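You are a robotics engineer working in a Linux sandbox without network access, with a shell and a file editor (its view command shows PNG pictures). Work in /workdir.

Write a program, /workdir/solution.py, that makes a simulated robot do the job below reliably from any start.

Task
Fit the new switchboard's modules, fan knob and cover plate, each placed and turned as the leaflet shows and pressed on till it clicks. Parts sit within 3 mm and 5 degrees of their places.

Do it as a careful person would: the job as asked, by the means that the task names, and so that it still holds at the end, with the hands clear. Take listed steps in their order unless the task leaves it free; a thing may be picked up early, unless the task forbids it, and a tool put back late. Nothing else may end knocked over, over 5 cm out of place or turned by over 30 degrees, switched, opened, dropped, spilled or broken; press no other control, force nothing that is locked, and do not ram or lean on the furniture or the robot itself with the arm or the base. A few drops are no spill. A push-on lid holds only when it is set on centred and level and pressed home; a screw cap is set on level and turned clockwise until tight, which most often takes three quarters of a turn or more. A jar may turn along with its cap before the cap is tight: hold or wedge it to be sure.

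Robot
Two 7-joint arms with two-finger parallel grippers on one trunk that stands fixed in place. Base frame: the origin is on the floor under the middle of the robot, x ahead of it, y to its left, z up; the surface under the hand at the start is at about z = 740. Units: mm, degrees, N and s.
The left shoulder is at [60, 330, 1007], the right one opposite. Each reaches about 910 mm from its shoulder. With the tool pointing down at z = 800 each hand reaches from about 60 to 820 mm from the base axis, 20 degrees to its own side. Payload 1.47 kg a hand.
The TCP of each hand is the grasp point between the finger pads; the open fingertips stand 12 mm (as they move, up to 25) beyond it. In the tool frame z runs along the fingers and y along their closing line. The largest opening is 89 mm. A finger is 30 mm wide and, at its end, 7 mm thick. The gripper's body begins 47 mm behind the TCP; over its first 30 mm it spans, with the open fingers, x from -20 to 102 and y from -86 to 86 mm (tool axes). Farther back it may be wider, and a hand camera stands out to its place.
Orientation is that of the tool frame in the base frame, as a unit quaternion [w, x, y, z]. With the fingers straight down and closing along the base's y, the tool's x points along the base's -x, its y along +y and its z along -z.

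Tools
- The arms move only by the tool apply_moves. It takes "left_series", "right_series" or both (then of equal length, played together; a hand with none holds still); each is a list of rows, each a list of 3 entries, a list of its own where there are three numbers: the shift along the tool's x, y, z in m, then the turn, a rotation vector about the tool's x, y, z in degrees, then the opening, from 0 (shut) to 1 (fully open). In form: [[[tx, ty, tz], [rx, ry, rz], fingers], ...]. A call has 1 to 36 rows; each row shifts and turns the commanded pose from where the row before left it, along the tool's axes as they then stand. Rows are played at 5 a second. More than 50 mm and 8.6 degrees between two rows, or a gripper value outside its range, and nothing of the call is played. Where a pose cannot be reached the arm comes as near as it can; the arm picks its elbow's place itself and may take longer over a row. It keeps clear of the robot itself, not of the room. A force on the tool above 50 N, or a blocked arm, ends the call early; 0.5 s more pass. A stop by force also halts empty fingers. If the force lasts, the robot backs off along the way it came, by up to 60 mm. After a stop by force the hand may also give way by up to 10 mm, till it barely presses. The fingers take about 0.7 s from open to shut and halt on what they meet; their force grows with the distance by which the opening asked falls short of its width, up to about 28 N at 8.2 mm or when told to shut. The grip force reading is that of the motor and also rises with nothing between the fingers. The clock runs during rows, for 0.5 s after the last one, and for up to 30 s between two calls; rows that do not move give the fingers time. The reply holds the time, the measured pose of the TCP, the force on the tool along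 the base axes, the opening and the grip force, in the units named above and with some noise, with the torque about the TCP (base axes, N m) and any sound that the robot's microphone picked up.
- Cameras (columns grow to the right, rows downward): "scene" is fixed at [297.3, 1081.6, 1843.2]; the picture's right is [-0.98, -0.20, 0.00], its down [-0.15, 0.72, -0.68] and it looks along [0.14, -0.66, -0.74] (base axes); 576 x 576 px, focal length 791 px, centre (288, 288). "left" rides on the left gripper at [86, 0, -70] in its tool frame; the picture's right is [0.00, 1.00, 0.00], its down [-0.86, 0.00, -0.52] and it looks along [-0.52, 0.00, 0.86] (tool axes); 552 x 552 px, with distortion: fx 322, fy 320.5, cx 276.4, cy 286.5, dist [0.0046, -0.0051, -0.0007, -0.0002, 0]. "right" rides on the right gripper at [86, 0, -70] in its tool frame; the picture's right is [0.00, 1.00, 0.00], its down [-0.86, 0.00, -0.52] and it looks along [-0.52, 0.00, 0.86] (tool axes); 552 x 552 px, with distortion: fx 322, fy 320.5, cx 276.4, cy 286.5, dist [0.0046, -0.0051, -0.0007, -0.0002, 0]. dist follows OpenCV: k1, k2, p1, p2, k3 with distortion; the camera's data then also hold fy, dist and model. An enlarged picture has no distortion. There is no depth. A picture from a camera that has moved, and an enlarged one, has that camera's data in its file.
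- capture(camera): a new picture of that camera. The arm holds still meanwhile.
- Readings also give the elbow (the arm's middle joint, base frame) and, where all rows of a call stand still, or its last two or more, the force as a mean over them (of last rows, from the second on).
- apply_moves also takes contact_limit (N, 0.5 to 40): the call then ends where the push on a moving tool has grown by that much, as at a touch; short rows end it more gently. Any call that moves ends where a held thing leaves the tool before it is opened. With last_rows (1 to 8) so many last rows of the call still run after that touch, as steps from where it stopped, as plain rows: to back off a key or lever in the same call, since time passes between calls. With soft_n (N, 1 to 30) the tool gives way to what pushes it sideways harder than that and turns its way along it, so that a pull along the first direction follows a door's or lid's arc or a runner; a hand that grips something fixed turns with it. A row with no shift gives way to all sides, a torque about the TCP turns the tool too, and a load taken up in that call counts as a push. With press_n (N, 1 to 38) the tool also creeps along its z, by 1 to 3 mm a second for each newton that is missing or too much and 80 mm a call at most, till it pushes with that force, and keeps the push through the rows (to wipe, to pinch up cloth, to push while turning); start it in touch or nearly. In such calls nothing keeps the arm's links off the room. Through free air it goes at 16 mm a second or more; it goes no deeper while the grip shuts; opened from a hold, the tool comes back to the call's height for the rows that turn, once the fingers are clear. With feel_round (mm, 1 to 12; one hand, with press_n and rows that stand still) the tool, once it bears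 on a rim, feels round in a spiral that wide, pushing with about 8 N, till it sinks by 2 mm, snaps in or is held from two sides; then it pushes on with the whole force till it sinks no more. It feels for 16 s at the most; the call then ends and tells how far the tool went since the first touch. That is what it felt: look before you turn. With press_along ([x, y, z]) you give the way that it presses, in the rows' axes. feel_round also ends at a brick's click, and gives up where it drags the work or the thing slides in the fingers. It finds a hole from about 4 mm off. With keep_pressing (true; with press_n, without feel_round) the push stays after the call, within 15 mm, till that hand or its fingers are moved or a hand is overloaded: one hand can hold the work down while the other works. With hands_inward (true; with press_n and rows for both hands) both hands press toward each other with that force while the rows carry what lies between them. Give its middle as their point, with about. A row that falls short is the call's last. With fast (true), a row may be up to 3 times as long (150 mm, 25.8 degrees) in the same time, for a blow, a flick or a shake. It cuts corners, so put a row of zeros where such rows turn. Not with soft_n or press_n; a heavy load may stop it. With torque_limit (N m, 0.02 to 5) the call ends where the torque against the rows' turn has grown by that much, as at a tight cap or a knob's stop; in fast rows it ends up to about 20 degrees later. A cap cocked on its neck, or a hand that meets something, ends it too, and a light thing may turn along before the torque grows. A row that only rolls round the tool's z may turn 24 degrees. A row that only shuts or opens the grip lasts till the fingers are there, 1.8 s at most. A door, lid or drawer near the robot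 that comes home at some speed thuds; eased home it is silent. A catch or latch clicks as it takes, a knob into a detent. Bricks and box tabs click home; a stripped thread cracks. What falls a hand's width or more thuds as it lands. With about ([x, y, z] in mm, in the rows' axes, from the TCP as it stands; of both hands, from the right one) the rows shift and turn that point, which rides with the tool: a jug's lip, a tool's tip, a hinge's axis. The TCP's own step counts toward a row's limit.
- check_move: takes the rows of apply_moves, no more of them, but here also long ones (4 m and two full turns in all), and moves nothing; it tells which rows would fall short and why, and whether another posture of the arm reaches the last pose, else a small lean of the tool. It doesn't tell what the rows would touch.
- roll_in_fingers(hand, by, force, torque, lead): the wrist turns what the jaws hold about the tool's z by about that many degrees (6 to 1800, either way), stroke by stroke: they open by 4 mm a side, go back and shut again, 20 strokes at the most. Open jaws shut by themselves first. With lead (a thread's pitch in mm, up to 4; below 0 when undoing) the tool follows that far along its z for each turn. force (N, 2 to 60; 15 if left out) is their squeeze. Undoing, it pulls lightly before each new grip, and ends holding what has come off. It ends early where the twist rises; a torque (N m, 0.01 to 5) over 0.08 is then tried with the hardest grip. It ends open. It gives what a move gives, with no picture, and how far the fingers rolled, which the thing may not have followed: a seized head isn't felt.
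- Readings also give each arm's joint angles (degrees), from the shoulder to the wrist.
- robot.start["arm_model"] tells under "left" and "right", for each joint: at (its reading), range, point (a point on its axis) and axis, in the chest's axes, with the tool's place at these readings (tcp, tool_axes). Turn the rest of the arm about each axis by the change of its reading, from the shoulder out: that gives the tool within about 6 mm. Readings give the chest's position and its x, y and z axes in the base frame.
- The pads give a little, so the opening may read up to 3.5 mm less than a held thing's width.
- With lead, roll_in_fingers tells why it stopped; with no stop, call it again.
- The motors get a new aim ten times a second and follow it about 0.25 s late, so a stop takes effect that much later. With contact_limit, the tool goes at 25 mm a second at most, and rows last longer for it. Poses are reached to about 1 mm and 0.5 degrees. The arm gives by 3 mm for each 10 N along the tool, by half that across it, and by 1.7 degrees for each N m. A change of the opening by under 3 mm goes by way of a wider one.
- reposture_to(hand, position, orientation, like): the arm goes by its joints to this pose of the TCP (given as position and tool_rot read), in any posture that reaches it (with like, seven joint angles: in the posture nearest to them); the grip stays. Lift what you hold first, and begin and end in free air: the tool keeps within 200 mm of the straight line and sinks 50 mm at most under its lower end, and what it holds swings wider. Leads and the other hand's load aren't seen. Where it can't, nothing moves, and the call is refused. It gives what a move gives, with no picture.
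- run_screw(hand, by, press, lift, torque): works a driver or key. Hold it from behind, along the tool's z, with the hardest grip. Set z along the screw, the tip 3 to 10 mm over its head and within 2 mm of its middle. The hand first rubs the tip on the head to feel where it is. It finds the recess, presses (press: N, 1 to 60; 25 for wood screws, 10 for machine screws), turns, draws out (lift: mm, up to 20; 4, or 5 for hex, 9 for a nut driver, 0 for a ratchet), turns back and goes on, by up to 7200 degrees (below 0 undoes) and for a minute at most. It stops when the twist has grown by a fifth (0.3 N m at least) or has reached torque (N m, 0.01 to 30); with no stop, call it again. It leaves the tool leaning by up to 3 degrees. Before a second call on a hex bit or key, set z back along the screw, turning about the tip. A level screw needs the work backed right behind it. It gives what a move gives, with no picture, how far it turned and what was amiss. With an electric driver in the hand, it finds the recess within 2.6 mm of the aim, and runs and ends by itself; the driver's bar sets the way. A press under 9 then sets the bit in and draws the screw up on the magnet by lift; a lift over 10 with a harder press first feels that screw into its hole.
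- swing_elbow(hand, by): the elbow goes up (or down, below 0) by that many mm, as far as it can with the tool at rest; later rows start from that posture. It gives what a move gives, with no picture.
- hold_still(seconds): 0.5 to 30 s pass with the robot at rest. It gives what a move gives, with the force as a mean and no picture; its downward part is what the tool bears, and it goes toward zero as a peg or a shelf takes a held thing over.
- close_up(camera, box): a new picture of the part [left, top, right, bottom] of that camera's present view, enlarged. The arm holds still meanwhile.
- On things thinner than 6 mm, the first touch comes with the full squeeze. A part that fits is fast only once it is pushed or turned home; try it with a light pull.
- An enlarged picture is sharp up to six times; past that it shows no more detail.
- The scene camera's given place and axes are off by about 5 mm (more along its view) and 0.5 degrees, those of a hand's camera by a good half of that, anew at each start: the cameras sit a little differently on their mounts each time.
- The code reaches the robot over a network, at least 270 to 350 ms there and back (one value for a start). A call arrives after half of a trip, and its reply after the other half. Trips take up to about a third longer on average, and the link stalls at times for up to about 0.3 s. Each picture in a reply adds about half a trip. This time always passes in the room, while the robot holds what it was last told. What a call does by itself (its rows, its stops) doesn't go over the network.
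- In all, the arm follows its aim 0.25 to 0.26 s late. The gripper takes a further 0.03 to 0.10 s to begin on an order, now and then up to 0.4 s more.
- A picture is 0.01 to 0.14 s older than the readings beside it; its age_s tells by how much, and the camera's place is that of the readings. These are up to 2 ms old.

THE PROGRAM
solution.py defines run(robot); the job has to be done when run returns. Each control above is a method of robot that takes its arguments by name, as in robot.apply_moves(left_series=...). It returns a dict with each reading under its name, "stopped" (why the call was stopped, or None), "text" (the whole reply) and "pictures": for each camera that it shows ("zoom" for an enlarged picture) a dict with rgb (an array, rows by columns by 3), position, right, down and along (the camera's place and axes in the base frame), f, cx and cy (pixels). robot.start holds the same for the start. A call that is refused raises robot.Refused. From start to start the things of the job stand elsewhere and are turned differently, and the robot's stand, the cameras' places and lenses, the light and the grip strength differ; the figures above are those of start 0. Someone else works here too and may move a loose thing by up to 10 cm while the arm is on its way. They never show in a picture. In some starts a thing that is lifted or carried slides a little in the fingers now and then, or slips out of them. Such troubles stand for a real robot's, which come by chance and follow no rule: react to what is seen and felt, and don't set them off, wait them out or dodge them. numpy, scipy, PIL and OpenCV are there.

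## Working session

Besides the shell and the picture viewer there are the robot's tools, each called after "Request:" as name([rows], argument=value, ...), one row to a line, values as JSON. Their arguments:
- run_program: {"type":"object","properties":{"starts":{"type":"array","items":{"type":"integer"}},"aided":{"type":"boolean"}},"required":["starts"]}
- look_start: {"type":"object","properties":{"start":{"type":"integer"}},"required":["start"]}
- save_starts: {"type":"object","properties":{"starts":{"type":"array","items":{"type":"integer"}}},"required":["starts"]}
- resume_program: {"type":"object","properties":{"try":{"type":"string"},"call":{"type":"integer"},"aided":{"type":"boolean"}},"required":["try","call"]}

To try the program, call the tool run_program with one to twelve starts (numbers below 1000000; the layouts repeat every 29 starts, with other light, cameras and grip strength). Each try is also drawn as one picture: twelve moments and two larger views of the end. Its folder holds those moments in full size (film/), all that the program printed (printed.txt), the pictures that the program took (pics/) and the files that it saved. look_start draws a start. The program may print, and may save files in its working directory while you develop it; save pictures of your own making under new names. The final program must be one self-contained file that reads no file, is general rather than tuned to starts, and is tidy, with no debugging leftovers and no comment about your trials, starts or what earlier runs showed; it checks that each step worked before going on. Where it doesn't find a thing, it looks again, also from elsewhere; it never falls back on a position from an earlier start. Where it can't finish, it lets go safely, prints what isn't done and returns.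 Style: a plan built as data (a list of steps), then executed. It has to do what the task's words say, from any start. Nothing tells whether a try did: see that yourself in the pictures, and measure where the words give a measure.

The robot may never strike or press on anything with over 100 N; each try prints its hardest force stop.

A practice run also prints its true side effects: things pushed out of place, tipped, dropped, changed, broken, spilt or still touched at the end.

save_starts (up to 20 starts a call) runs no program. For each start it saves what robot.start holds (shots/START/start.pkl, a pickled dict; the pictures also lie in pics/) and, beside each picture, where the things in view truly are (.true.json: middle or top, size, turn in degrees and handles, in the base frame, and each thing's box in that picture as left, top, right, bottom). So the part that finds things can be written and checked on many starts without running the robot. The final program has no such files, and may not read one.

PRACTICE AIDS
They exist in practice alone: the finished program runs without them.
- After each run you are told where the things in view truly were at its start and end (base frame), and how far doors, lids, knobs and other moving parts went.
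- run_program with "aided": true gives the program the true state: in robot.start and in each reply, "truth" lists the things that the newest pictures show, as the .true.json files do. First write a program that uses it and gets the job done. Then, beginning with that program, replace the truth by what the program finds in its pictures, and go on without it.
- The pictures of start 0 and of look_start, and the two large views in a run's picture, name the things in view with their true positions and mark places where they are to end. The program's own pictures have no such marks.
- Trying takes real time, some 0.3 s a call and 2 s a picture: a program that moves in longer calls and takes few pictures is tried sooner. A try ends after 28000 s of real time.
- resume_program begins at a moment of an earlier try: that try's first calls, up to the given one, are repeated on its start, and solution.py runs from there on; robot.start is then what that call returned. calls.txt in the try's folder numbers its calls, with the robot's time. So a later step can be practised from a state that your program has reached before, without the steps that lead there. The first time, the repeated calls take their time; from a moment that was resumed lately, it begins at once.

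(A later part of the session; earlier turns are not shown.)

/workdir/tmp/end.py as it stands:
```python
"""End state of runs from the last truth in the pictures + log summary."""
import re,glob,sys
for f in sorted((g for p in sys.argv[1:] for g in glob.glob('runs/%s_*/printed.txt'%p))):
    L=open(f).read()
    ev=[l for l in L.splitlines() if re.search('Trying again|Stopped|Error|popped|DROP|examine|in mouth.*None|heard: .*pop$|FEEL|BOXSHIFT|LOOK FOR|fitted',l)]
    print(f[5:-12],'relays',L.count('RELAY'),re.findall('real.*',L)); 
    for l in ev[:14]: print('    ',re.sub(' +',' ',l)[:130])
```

```bash
cd /workdir && ./py tmp/end.py 030; grep -n "BOXSHIFT\|TROUBLE\|Trouble\|not done\|Not done" runs/030_start300/printed.txt | cut -c1-220 | head -50; wc -l runs/030_start300/printed.txt
```

```text
030_start300 relays 19 ['real 4132 s, cpu 1159 s, 158 pictures']
      73 183.8 LOOK FOR rocker [ 717.7 -220.7 768.6]
      86 209.7 BOXSHIFT [-84. -4. 0.]
     Trying again: the rocker cannot be brought to its place.
     386 872.5 BOXSHIFT [-79. 7. 0.]
     389 880.9 LOOK FOR knob [580.2 163.9 867.9]
     409 925.3 examine [70, 71, 72] knob [466.3 24.4 753.1] y78.4 t86.4 knob w107 sh0.74 sup0.80 | err [ 0. -0.1 0.5] y6.4 tilt87
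     Trying again: the knob slipped from the fingers.
     423 990.9 LOOK FOR knob [464. 111.6 754.1]
     436 1013.3 examine [75, 76, 77] knob [466.7 100.1 751.2] y-65.4 t85.6 knob w108 sh0.52 sup0.71 | err [ 0.2 0.6 -1.3] y-59.4 tilt87
     448 1066.6 LOOK FOR knob [462.2 188.9 753.6]
     461 1089.4 examine [80, 81, 82] knob [469.9 198.3 753. ] y58.8 t87.2 knob w118 sh0.64 sup0.86 | err [0.1 0.8 0.4] y-84.2 tilt87
     473 1139.8 LOOK FOR knob [462.2 104.9 753.6]
     486 1163.1 examine [85, 86, 87] knob [466.3 114.9 753.4] y149.6 t86.5 knob w122 sh0.63 sup0.86 | err [0.5 0.5 0.8] y6.6 tilt87
     498 1217.7 LOOK FOR knob [464. 27.6 754.1]
030_start303 relays 4 ['real 1979 s, cpu 263 s, 85 pictures']
      95 220.5 BOXSHIFT [-21. 40. 0.]
     Trying again: the rocker cannot be brought to its place.
     234 505.3 LOOK FOR regulator [ 671.4 -103.7 874.9]
     250 536.9 examine [51, 52, 53] regulator [ 650. -180.2 748.3] y-97.0 t11.4 regulator w666 sh0.93 sup0.95 | err [-0.1 -0.1 0.9] y-0
     Trying again: the regulator slipped from the fingers.
     347 743.1 BOXSHIFT [22. -1. 0.]
     464 990.2 BOXSHIFT [60. 6. 0.]
     Trying again: the cover cannot be brought to its place.
     Trying again: the box is not where it was.
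     All parts are fitted.
030_start305 relays 1 ['real 1648 s, cpu 218 s, 74 pictures']
     133 291.0 BOXSHIFT [-80. -6. 0.]
     Trying again: the rocker cannot be brought to its place.
     Trying again: the rocker cannot be brought to its place.
     253 533.3 BOXSHIFT [-11. 0. 0.]
     401 848.3 BOXSHIFT [11. 6. 0.]
     Trying again: the box is not where it was.
     All parts are fitted.
030_start309 relays 0 ['real 1472 s, cpu 204 s, 67 pictures']
     116 260.1 BOXSHIFT [22. -3. 0.]
     227 495.4 BOXSHIFT [22. 0. 0.]
     320 703.2 BOXSHIFT [-45. 1. 0.]
     Trying again: the box is not where it was.
     All parts are fitted.
030_start311 relays 2 ['real 1589 s, cpu 218 s, 72 pictures']
     118 271.8 BOXSHIFT [-38. -24. 0.]
     165 374.8 BOXSHIFT [71. -1. 0.]
     246 556.4 LOOK FOR power [ 607.2 -326.6 769.4]
     358 799.3 BOXSHIFT [22. -0. 0.]
     Trying again: the box is not where it was.
     All parts are fitted.
030_start313 relays 0 ['real 1632 s, cpu 238 s, 76 pictures']
     122 270.1 BOXSHIFT [ 8. 76. 0.]
     287 602.5 BOXSHIFT [-7. 21. 0.]
     374 769.9 BOXSHIFT [-45. -5. 0.]
     Trying again: the box is not where it was.
     All parts are fitted.
030_start316 relays 0 ['real 1529 s, cpu 214 s, 71 pictures']
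      80 191.6 BOXSHIFT [-59. -46. 0.]
     269 598.2 BOXSHIFT [-24. 42. 0.]
     321 717.8 BOXSHIFT [-45. -7. 0.]
     Trying again: the box is not where it was.
     Trying again: there is no way to press the cover.
     All parts are fitted.
030_start321 relays 3 ['real 2162 s, cpu 300 s, 88 pictures']
      96 225.1 BOXSHIFT [-41. -18. 0.]
     Trying again: the rocker does not go into its place.
     294 618.9 BOXSHIFT [36. 71. 0.]
     Trying again: the indicator cannot be brought to its place.
     341 719.0 LOOK FOR indicator [647.4 109.3 798.6]
     358 749.8 in mouth [63, 64, 65] None None
     358 749.8 examine [63, 64, 65] indicator [654.4 109.3 786.5] y92.5 t27.9 indicator w260 sh0.69 sup0.76 | err [-1.1 0.1 -0.3] y-0.5
     Trying again: the indicator did not click home.
     366 799.0 SOUND heard: pop
     516 1118.3 BOXSHIFT [ 4. 22. 0.]
     Trying again: the box is not where it was.
     All parts are fitted.
030_start326 relays 1 ['real 1590 s, cpu 219 s, 73 pictures']
      78 174.8 BOXSHIFT [22. -7. 0.]
     251 527.9 BOXSHIFT [22. -0. 0.]
     305 651.4 LOOK FOR charger [ 541.6 -127.9 847.9]
     Trying again: the charger slipped from the fingers.
     367 775.7 BOXSHIFT [-1. 45. 0.]
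     Trying again: the box is not where it was.
     All parts are fitted.
030_start336 relays 0 ['real 1559 s, cpu 208 s, 68 pictures']
      73 169.1 BOXSHIFT [-20. -19. 0.]
     185 407.2 BOXSHIFT [-38. -17. 0.]
     341 737.8 BOXSHIFT [-6. 22. 0.]
     Trying again: the box is not where it was.
     All parts are fitted.
46: 86  209.7 BOXSHIFT [-84.  -4.   0.]
270:386  872.5 BOXSHIFT [-79.   7.   0.]
452 runs/030_start300/printed.txt
```

```bash
cd /workdir && cat src/h_job.py
```

```text
# ---------------------------------------------------------------- the job

# From where the table is looked over: the hand, and the point at which it looks.
SURVEY = [("left", (720, 50)), ("left", (640, 420)), ("right", (740, -300)), ("right", (560, -60)),
          ("right", (540, -400)), ("left", (520, 150)), ("left", (760, 250)), ("right", (780, -80))]
# Where a part's mouth is felt for: along the hand's heading, and along its closing line.
SEARCH = [(0.3, 0), (1.5, 0), (-0.9, 0), (0.3, 1.2), (0.3, -1.2), (2.7, 0), (-2.1, 0)]
ATTEMPTS = 18


class Job:
    def __init__(self, robot):
        self.robot, self.bench, self.sounds = robot, Bench(), Counter()
        self.hands = {side: Hand(robot, side, self.sounds) for side in ("left", "right")}
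        self.tried, self.doubts = [], []
        self.grip = self.load = None

    # ---- going about

    def make_room_for(self, hand):
        for other in self.hands.values():
            if other is not hand:
                self.park(other)

    def travel(self, hand, aim):
        """Brings a hand to an aim, with the other one out of its way. False if there is no way."""
        self.make_room_for(hand)
        hand.parked = False
        return self.go(hand, aim)

    def go(self, hand, aim):
        loaded = self.grip is not None and self.grip.hand is hand
        points = self.grip.points() if loaded else hand_points(round(max(hand.gap, hand.opening)))
        for _ in range(3):
            waypoints = route(hand, hand.aim, aim, points, self.bench.obstacles(without=self.load),
                              self.bench.over_table if loaded else lambda aim: True)
            if waypoints is None or not hand.can_follow(waypoints):
                return False
            if hand.move(*waypoints, step=26 if loaded else 44):
                return True
            if hand.reply["stopped"]:
                if loaded:
                    self.check_load()
                self.rise(hand, 30)
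                raise Trouble(f"the {hand.side} hand was stopped on its way: {hand.reply['stopped']}")
        return False

    def park(self, hand):
        """Takes a hand out of the way, and its arm back to an easy posture."""
        places = [(x, hand.shoulder[1] * aside, z, 0, 15) for x, aside, z in ((380, 1.4, 1020), (440, 1.2, 1060), (480, 1.4, 980))]
        for _ in range(2):
            if hand.parked:
                return
            hand.parked = any(self.go(hand, hand.unwound(place)) for place in places)
            if not hand.parked:
                self.rise(hand, 150)
            if hand.strain > 35 and hand.aim[2] > self.bench.table + 180:
                hand.unwind()
        if not hand.parked:
            raise Trouble(f"the {hand.side} hand finds no way aside")

    def stand_back(self, strain=0):
        """Parks the hands whose arms are strained by at least this much."""
        for hand in self.hands.values():
            if hand.strain >= strain:
                with contextlib.suppress(Trouble, self.robot.Refused):
                    self.park(hand)

    def rise(self, hand, by):
        """Straight up, as far as the arm reaches."""
        heights = [height for height in np.linspace(by, 0, 6)[:-1] if hand.spare_reach(raised(hand.aim, height)) > 2]
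        if heights:
            hand.move(raised(hand.aim, heights[0]))

    def view(self, hand, point, distance):
        if self.grip is None:
            hand.opening = FULL_OPENING
        return any(self.travel(hand, aim) for aim in viewpoints(hand, point, distance, self.bench.obstacles(without=self.load)))

    def views_of(self, hand, point, radius):
        """Enlarged pictures of a point, from directions as different as they can be."""
        hand.opening = FULL_OPENING
        options, taken = list(viewpoints(hand, point, 230, self.bench.obstacles(), range(-75, 76, 25), (5, 20, 35, 50))), []
        while options:
            novelty = [min([apart(tool_pose(aim), other)[1] for other in taken] or [abs(hand.twist(aim))]) for aim in options]
            if self.travel(hand, options.pop(int(np.argmax(novelty)))):
                taken.append(hand.measured)
                yield hand.look_at(point, radius)

    def pictures_of(self, point, radius):
        """Three pictures of a point from different sides, without the known loose things."""
        self.stand_back(strain=85)
        views = (self.views_of(hand, point, radius) for hand in self.nearest_hands(point))
        pictures = list(itertools.islice(itertools.chain.from_iterable(views), 3))
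        for picture, thing in itertools.product(pictures, self.bench.things):
            picture.blank_out(placed(KINDS[thing.kind].bulk, thing.pose), margin=0)
        return pictures

    def nearest_hands(self, point):
        return sorted(self.hands.values(), key=lambda hand: np.linalg.norm(hand.shoulder - point))

    # ---- looking

    def get_ready(self):
        """Finds the box and the leaflet, calibrates both cameras on the box, and finds the parts."""
        bench = self.bench
        for side, point in SURVEY:
            hand = self.hands[side]
            if (bench.box is None or bench.leaflet is None) and self.view(hand, np.r_[point, bench.table], 420):
                picture = hand.look()
                if bench.leaflet is None:
                    bench.leaflet = find_leaflet(picture, bench.table)
                if bench.box is None:
                    self.find_box(hand, picture, np.r_[620, 60, bench.table + BOX_HEIGHT], 300, range(0, 180, 8))
        if bench.box is None:
            raise Trouble("the box is nowhere to be seen")
        self.find_box_again(self.hands["left"])   # only a view of the whole box tells which side is its TOP
        for hand in self.hands.values():
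            self.calibrate(hand)
        self.survey(SURVEY[:3], lambda: False)
        self.survey(SURVEY[3:], lambda: not bench.missing())
        self.look_closer(bench.box[:3, 3])

    def find_box(self, hand, picture, near, within, yaws):
        bench = self.bench
        guess = spot_box(picture, bench.done, near, within, yaws)
        if guess is not None:
            fit = fit_box(hand.look_at(guess[:3, 3], 150), bench.done, guess, 10, (0, 180), 8, self.load_solids(picture))
            if fit.support > 0.6:
                bench.box = levelled(fit.pose)
                return True
        return False

    def find_box_again(self, hand):
        near = self.bench.box[:3, 3]
        for offset in ((0, 0, 0), (-80, 60, 0), (40, -80, 0)):
            if self.view(hand, near + offset, 340) and self.find_box(hand, hand.look(), near, 140, yaw_of(self.bench.box) + span(48, 8)):
                return
        if self.grip is not None:   # the load may hide it
            self.free_hand()
            self.find_box_again(hand)
        raise Trouble("the box is not where it was")

    def check_box(self, hand):
        """Takes the box's exact pose from where the hand is. False if the box or the hand has gone elsewhere."""
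        picture, before = hand.look(), self.bench.box
        fit = fit_box(picture, self.bench.done, before, 6, hidden_by=self.load_solids(picture))
        if fit.support < 0.65 or apart(fit.pose, before)[0] > 8:
            self.find_box_again(hand)
            return False
        self.bench.box = levelled(fit.pose)
        return True

    def load_solids(self, picture):
        return [] if self.grip is None else placed(KINDS[self.grip.kind].bulk, picture.hand_pose @ self.grip.held)

    def calibrate(self, hand):
        bench = self.bench
        for _ in range(3):
            views = []
            for picture in itertools.islice(self.views_of(hand, bench.box[:3, 3], 115), 4):
                fit = fit_box(picture, bench.done, bench.box, 8, depth=8)
                if fit.support < 0.8:
                    break
                views.append((picture, fit.pose))
            if len(views) >= 3:
                bench.box = calibrate(hand, views)
                if hand is self.hands["left"]:
                    bench.table = bench.box[2, 3] - BOX_HEIGHT
                return
            self.find_box_again(hand)
        raise Trouble(f"the {hand.side} camera could not be calibrated")

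    def survey(self, views, enough):
        for side, point in views:
            if enough():
                return
            if self.view(self.hands[side], np.r_[point, self.bench.table], 420):
                self.look_over(self.hands[side])

    def look_over(self, hand):
        """Brings what is known of the loose things in view up to date."""
        bench, picture = self.bench, hand.look()
        bench.map_ground(picture)
        bench.things = [thing for thing in bench.things if still_there(picture, thing)]
        for height in (bench.table + TRAY_RIM, bench.box[2, 3] + 10):
            if "cover" in bench.missing():
                guess = spot_cover(picture, picture.onto_plane(carry(picture.pose, (0, -20, 100)), height), 320)
                cover = None if guess is None else fit_cover(hand.look_at(guess[:3, 3], 160), guess)
                bench.things += [cover] if cover else []
        passed_over = []
        while len(passed_over) < 16 and (spot := odd_spot(picture, bench, passed_over)) is not None:
            passed_over.append(spot)
            thing = identify(hand.look_at(spot + (0, 0, 20), 62), spot, 18)
            if thing:
                bench.add(thing)
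            else:
                self.doubts.append(spot)

    def look_closer(self, near):
        """Looks from several sides for missing parts: where something unknown was seen, and then on the box."""
        bench, spots, self.doubts = self.bench, sorted(self.doubts, key=lambda spot: np.linalg.norm(spot - near)), []
        while spots and (kinds := [kind for kind in bench.missing() if kind in PARTS]):
            spot = spots[0]
            spots = [other for other in spots if np.linalg.norm(other - spot) > 15]
            pictures = self.pictures_of(spot + (0, 0, 15), 75)
            if pictures and (thing := examine(pictures, likeliest(pictures, kinds, ANY_WAY, [spot], 22, 16))):
                bench.add(thing)
        step = PLAN[len(bench.done)]
        if step.kind in bench.missing() and (pictures := self.pictures_of(bench.box[:3, 3], 130)):
            thing = find_in_mouth(pictures, step, bench) or (step.kind in PARTS and find_on_box(pictures, step.kind, bench))
            if thing:
                bench.add(thing)

    def look_for(self, thing):
        """Looks round the place where a thing went missing."""
        bench = self.bench
        bench.things = [other for other in bench.things if other is not thing]
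        for hand in self.nearest_hands(thing.middle):
            if bench.on_box(thing.middle) and thing.kind != "cover" and self.view(hand, bench.box[:3, 3], 340):
                self.check_box(hand)
            if self.view(hand, np.r_[thing.middle[:2], bench.table], 380):
                self.look_over(hand)
                break
        self.look_closer(thing.middle)

    def things_for(self, step):
        """The loose things that may be this step's part. One that lies on the box is in the way, and goes first."""
        def found():
            return [thing for thing in bench.things if thing.kind == step.kind]

        bench = self.bench
        for _ in range(2):
            if not found():
                surplus = Counter(thing.kind for thing in bench.things) - bench.wanted()
                bench.things = [thing for thing in bench.things if thing.kind not in surplus]
                self.survey(SURVEY, lambda: not bench.missing())
                self.look_closer(bench.box[:3, 3])
        if not found():
            raise Failure(f"no {step.kind} is to be seen")
        return [thing for thing in found() if bench.on_box(thing.middle)] or found()

    # ---- handling

    def choose(self, step, things):
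        """A thing, a grip on it, the pose to bring it to, and whether that is its seat; untried grips first."""
        self.stand_back(strain=85)
        for again in (False, True):
            for thing, grip, at, is_seat in ways_to_carry(list(self.hands.values()), things, step, self.bench):
                pick = grip.aim_for(thing.pose)
                if any(np.allclose(pick, aim, atol=6) for aim in self.tried) == again and self.practicable(thing, grip, at, is_seat):
                    self.tried.append(pick)
                    return thing, grip, at, is_seat
        self.look_for(things[0])
        raise Trouble(f"there is no way to carry the {step.kind}")

    def practicable(self, thing, grip, at, is_seat):
        """Has the arm a way to the thing, and on with it?"""
        hand, bench, pick, place = grip.hand, self.bench, grip.aim_for(thing.pose), grip.aim_for(at)
        there = route(hand, hand.aim, raised(pick, HOVER), hand_points(round(grip.width + SPARE_OPENING)), bench.obstacles())
        onward = there and route(hand, raised(pick, HOVER), raised(place, HOVER), grip.points(), bench.obstacles(thing), bench.over_table)
        if not onward:
            return False
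        self.make_room_for(hand)
        return hand.can_follow(there + [pick, raised(pick, HOVER)] + onward + [raised(place, 10 * is_seat)])

    def as_planned(self, hand, thing):
        """Takes a thing's exact pose from above it. False if it is another thing or lies otherwise than thought."""
        if thing.kind == "cover":
            seen = fit_cover(hand.look(), thing.pose)
        else:
            seen = identify(hand.look_at(thing.middle, 55), np.r_[thing.middle[:2], self.bench.floor(thing.middle)], 12)
        if seen is None:
            self.rise(hand, 40)
            self.look_for(thing)
            for other in self.bench.things:   # if it is still seen there from aside, it does not stand level
                other.astray |= other.kind in PARTS and math.dist(other.middle, thing.middle) < 8
            return False
        before, known_as = thing.pose, thing.kind
        turned = [seen.pose @ pose(yaw=turn) for turn in KINDS[seen.kind].turns]
        thing.kind, thing.pose = seen.kind, min(turned, key=lambda at: apart(at, before)[1])
        return thing.kind == known_as and np.less(apart(before, thing.pose), (7, 8)).all()

    def take(self, thing, grip):
        """Picks a thing up. False if the plan has to be made anew."""
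        hand = grip.hand
        hand.opening = grip.width + SPARE_OPENING
        if not self.travel(hand, raised(grip.aim_for(thing.pose), HOVER)):
            raise Trouble(f"the hand does not get to the {thing.kind}")
        if not (thing.astray or self.as_planned(hand, thing)):
            return False
        aim = grip.aim_for(thing.pose)
        if not hand.move(aim, step=4, touch=5) and hand.aim[2] > aim[2] + 2:
            self.rise(hand, HOVER)
            self.look_for(thing)
            raise Trouble(f"the fingers met something on the way down to the {thing.kind}")
        hand.open_to(0)
        if not (hand.holds(grip.width) or (thing.astray and hand.gap > 10)):
            hand.open_to(grip.width + SPARE_OPENING)
            self.rise(hand, HOVER)
            self.look_for(thing)
            raise Trouble(f"the fingers missed the {thing.kind}")
        missed = carry(inverse(hand.measured), thing.middle) - carry(grip.held, (0, 0, KINDS[thing.kind].waist))
        grip.held = pose(missed * (1, 0, 1)) @ grip.held
        self.grip, self.load = grip, thing
        hand.move(raised(aim, HOVER))
        self.check_load()
        return True

    def check_load(self):
        hand, thing = self.grip.hand, self.load
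        if hand.holds(self.grip.width):
            return
        if hand.gap > 10:
            self.grip.width, thing.astray = hand.gap, thing.kind != "cover"
            raise Trouble(f"the {thing.kind} has turned in the fingers")
        self.grip = self.load = None
        thing.pose = pose(hand.aim[:3])
        self.rise(hand, 40)
        self.look_for(thing)
        raise Trouble(f"the {thing.kind} slipped from the fingers")

    def bring_over(self, aim):
        arrived = self.travel(self.grip.hand, raised(aim, HOVER))
        self.check_load()
        if not arrived:
            raise Trouble(f"the {self.grip.kind} cannot be brought to its place")

    def release(self, at):
        hand, thing = self.grip.hand, self.load
        hand.open_to(self.grip.width + RELEASE)
        thing.pose, thing.astray, self.grip, self.load = at, False, None, None
        self.rise(hand, 30)

    def set_down(self, at):
        hand, thing, aim = self.grip.hand, self.load, self.grip.aim_for(at)
        self.bring_over(aim)
        if hand.move(raised(aim, 16), step=5, touch=4):
            hand.move(raised(aim, -2), step=2, touch=3)
        self.release(at)
        if at[2, 2] < 0.999:
            self.look_for(thing)

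    def hover_over(self, in_box):
        """Brings the load over a pose in the box's frame. Returns that pose as it is seen from there."""
        for _ in range(3):
            self.bring_over(self.grip.aim_for(self.bench.box @ in_box))
            if self.check_box(self.grip.hand):
                return self.bench.box @ in_box
        raise Trouble("the box cannot be made out from above")

    def set_into(self, step, seat):
        """Sets the load into the mouth of its place and lets go of it."""
        bench, grip, hand = self.bench, self.grip, self.grip.hand
        in_box, most = inverse(bench.box) @ seat, KINDS[step.kind].let_go[1]
        for offset in SEARCH:
            seat = self.hover_over(in_box)
            aim, height = grip.aim_for(seat), release_height(grip, seat, bench.obstacles(without=self.load)) or most
            aim[:3] += carry(pose(yaw=aim[3]), (*offset, 0))
            if hand.move(raised(aim, most + 13), step=5, touch=4):
                hand.settle()
                for force in (4, 7):
                    if hand.move(raised(aim, height), step=2, touch=force) or hand.measured[2, 3] - aim[2] < height + 3:
                        if step.kind == "cover":   # it hangs over the modules, which do not guide it yet
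                            hand.settle()
                        self.check_load()
                        return self.release(seat)
                    if hand.measured[2, 3] - aim[2] > BODY + 5:   # it stands on a neighbour
                        break
            hand.move(raised(aim, HOVER), step=15)
        raise Trouble(f"the {step.kind} does not go into its place")

    def point_knob(self, step, thing):
        """Turns the knob on its shaft till it points the right way."""
        seat = self.bench.seats(step)[0]
        ways = [(cost + apart(tool_pose(grip.aim_for(seat)), grip.hand.measured)[1] / 15 + 2 * grip.hand.parked, grip)
                for cost, grip in grips(list(self.hands.values()), Thing("knob", seat), self.bench.obstacles())]
        for _, grip in sorted(ways, key=lambda way: way[0])[:8]:
            hand = grip.hand
            hand.opening = grip.width + SPARE_OPENING
            if not self.travel(hand, raised(grip.aim_for(seat), 36)):
                continue
            seen = find_in_mouth([hand.look_at(thing.middle, 45)], step, self.bench)
            if seen is None:
                self.look_for(thing)
                break
            askew = wrap(yaw_of(seen.pose) - yaw_of(seat))
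            if abs(askew) < 1.5:
                return
            start, end = [grip.aim_for(pose(seen.pose[:3, 3], yaw_of(seat) + turn)) for turn in (np.clip(askew, -25, 25), 0)]
            if hand.move(raised(start, 25)) and hand.move(start, step=4, touch=4):
                hand.settle()
                hand.open_to(grip.width - 3)
                hand.move(end)
                hand.open_to(grip.width + RELEASE)
            self.rise(hand, 30)
        raise Trouble("the knob does not point the right way")

    def press(self, step, thing, forces):
        """Presses a step's part with these forces till it clicks. Returns how far above its seat it then is."""
        bench, snaps = self.bench, self.sounds["snap"]
        for _, hand, aim, opening in ways_to_press(list(self.hands.values()), step, bench, bench.obstacles(without=thing))[:8]:
            hand.opening = opening
            if self.travel(hand, raised(aim, 26)):
                break
        else:
            raise Trouble(f"there is no way to press the {step.kind}")
        hand.open_to(opening)
        for number, force in enumerate(forces):
            hand.move(raised(aim, -2 - force), step=min(force / 3, 2), touch=force)
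            if step.kind == "cover" and self.sounds["snap"] == snaps and hand.measured[2, 3] - aim[2] > 2.5:
                hand.feel_round(4, force)
            above = hand.measured[2, 3] - aim[2]
            if (self.sounds["snap"] > snaps and above < 3) or (number and above > KINDS[step.kind].let_go[1] + 2):
                break
        hand.move(raised(hand.aim, 50))
        return above

    def secure(self, near):
        """If a fitted part was heard to pop out, presses the likely ones till it clicks again: wide ones, close by."""
        for step in sorted(self.bench.done, key=lambda step: math.dist(step.place, near.place) - 50 * (step.kind in ("socket", "regulator"))):
            if self.sounds["pop"] > 0:
                snaps = self.sounds["snap"]
                try:
                    self.press(step, step, KINDS[step.kind].presses[:2])
                except Trouble as trouble:
                    print(f"A part may have popped out: {trouble}.")
                self.sounds["pop"] -= self.sounds["snap"] - snaps
                self.sounds["snap"] = snaps
        del self.sounds["pop"]

    def press_home(self, step, thing):
        if step.kind == "knob" and not self.sounds["snap"]:
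            self.point_knob(step, thing)
        self.secure(step)
        if self.press(step, thing, KINDS[step.kind].presses) > 3 or not self.sounds["snap"]:
            self.look_for(thing)
            raise Trouble(f"the {step.kind} did not click home")
        self.bench.things.remove(thing)
        self.bench.done.append(step)
        self.secure(step)
        del self.sounds["snap"]

    def free_hand(self):
        """Sets down what is still held: where it was taken from if it stood well there, or else on a free spot."""
        if self.grip is None:
            return
        grip, thing = self.grip, self.load
        stood_well = thing.kind == "cover" or not (thing.astray or self.bench.on_box(thing.middle))
        elsewhere = (at for tilts in (UPRIGHT, ON_A_SIDE, FACE_DOWN)
                     for _, at in ways_to_set_down([(0, grip)], thing, self.bench, tilts, lambda at: 0))
        for at in itertools.chain([thing.pose] * stood_well, itertools.islice(elsewhere, 12)):
            try:
                return self.set_down(at)
            except Trouble:
                if self.grip is None:
                    return
        raise Failure(f"there is no place to set the {thing.kind} down")

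    def carry_out(self, step):
        self.tried = []
        for _ in range(ATTEMPTS):
            try:
                things = self.things_for(step)
                if thing := self.bench.in_mouth(step):
                    return self.press_home(step, thing)
                thing, grip, at, is_seat = self.choose(step, things)
                if not self.take(thing, grip):
                    continue
                if is_seat:
                    self.set_into(step, at)
                else:
                    self.set_down(at)
            except (Trouble, self.robot.Refused) as trouble:
                print(f"Trying again: {trouble}.")
                self.free_hand()
                self.stand_back()
        raise Failure(f"the {step.kind} could not be fitted")

    def withdraw(self):
        """Lowers what is still held till it stands, lets go, and takes the hands out of the way."""
        if self.grip is not None:
            hand = self.grip.hand
            hand.move(raised(hand.aim, self.bench.table - hand.aim[2]), step=5, touch=3)
            self.release(hand.measured @ self.grip.held)
        self.stand_back()


def run(robot):
    job = Job(robot)
    try:
        job.get_ready()
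        for step in PLAN:
            job.carry_out(step)
    except (Trouble, Failure, robot.Refused) as trouble:
        print(f"Stopped: {trouble}.")
    job.withdraw()
    left = [step.kind for step in PLAN if step not in job.bench.done]
    print("Not fitted: " + ", ".join(left) + "." if left else "All parts are fitted.")
```

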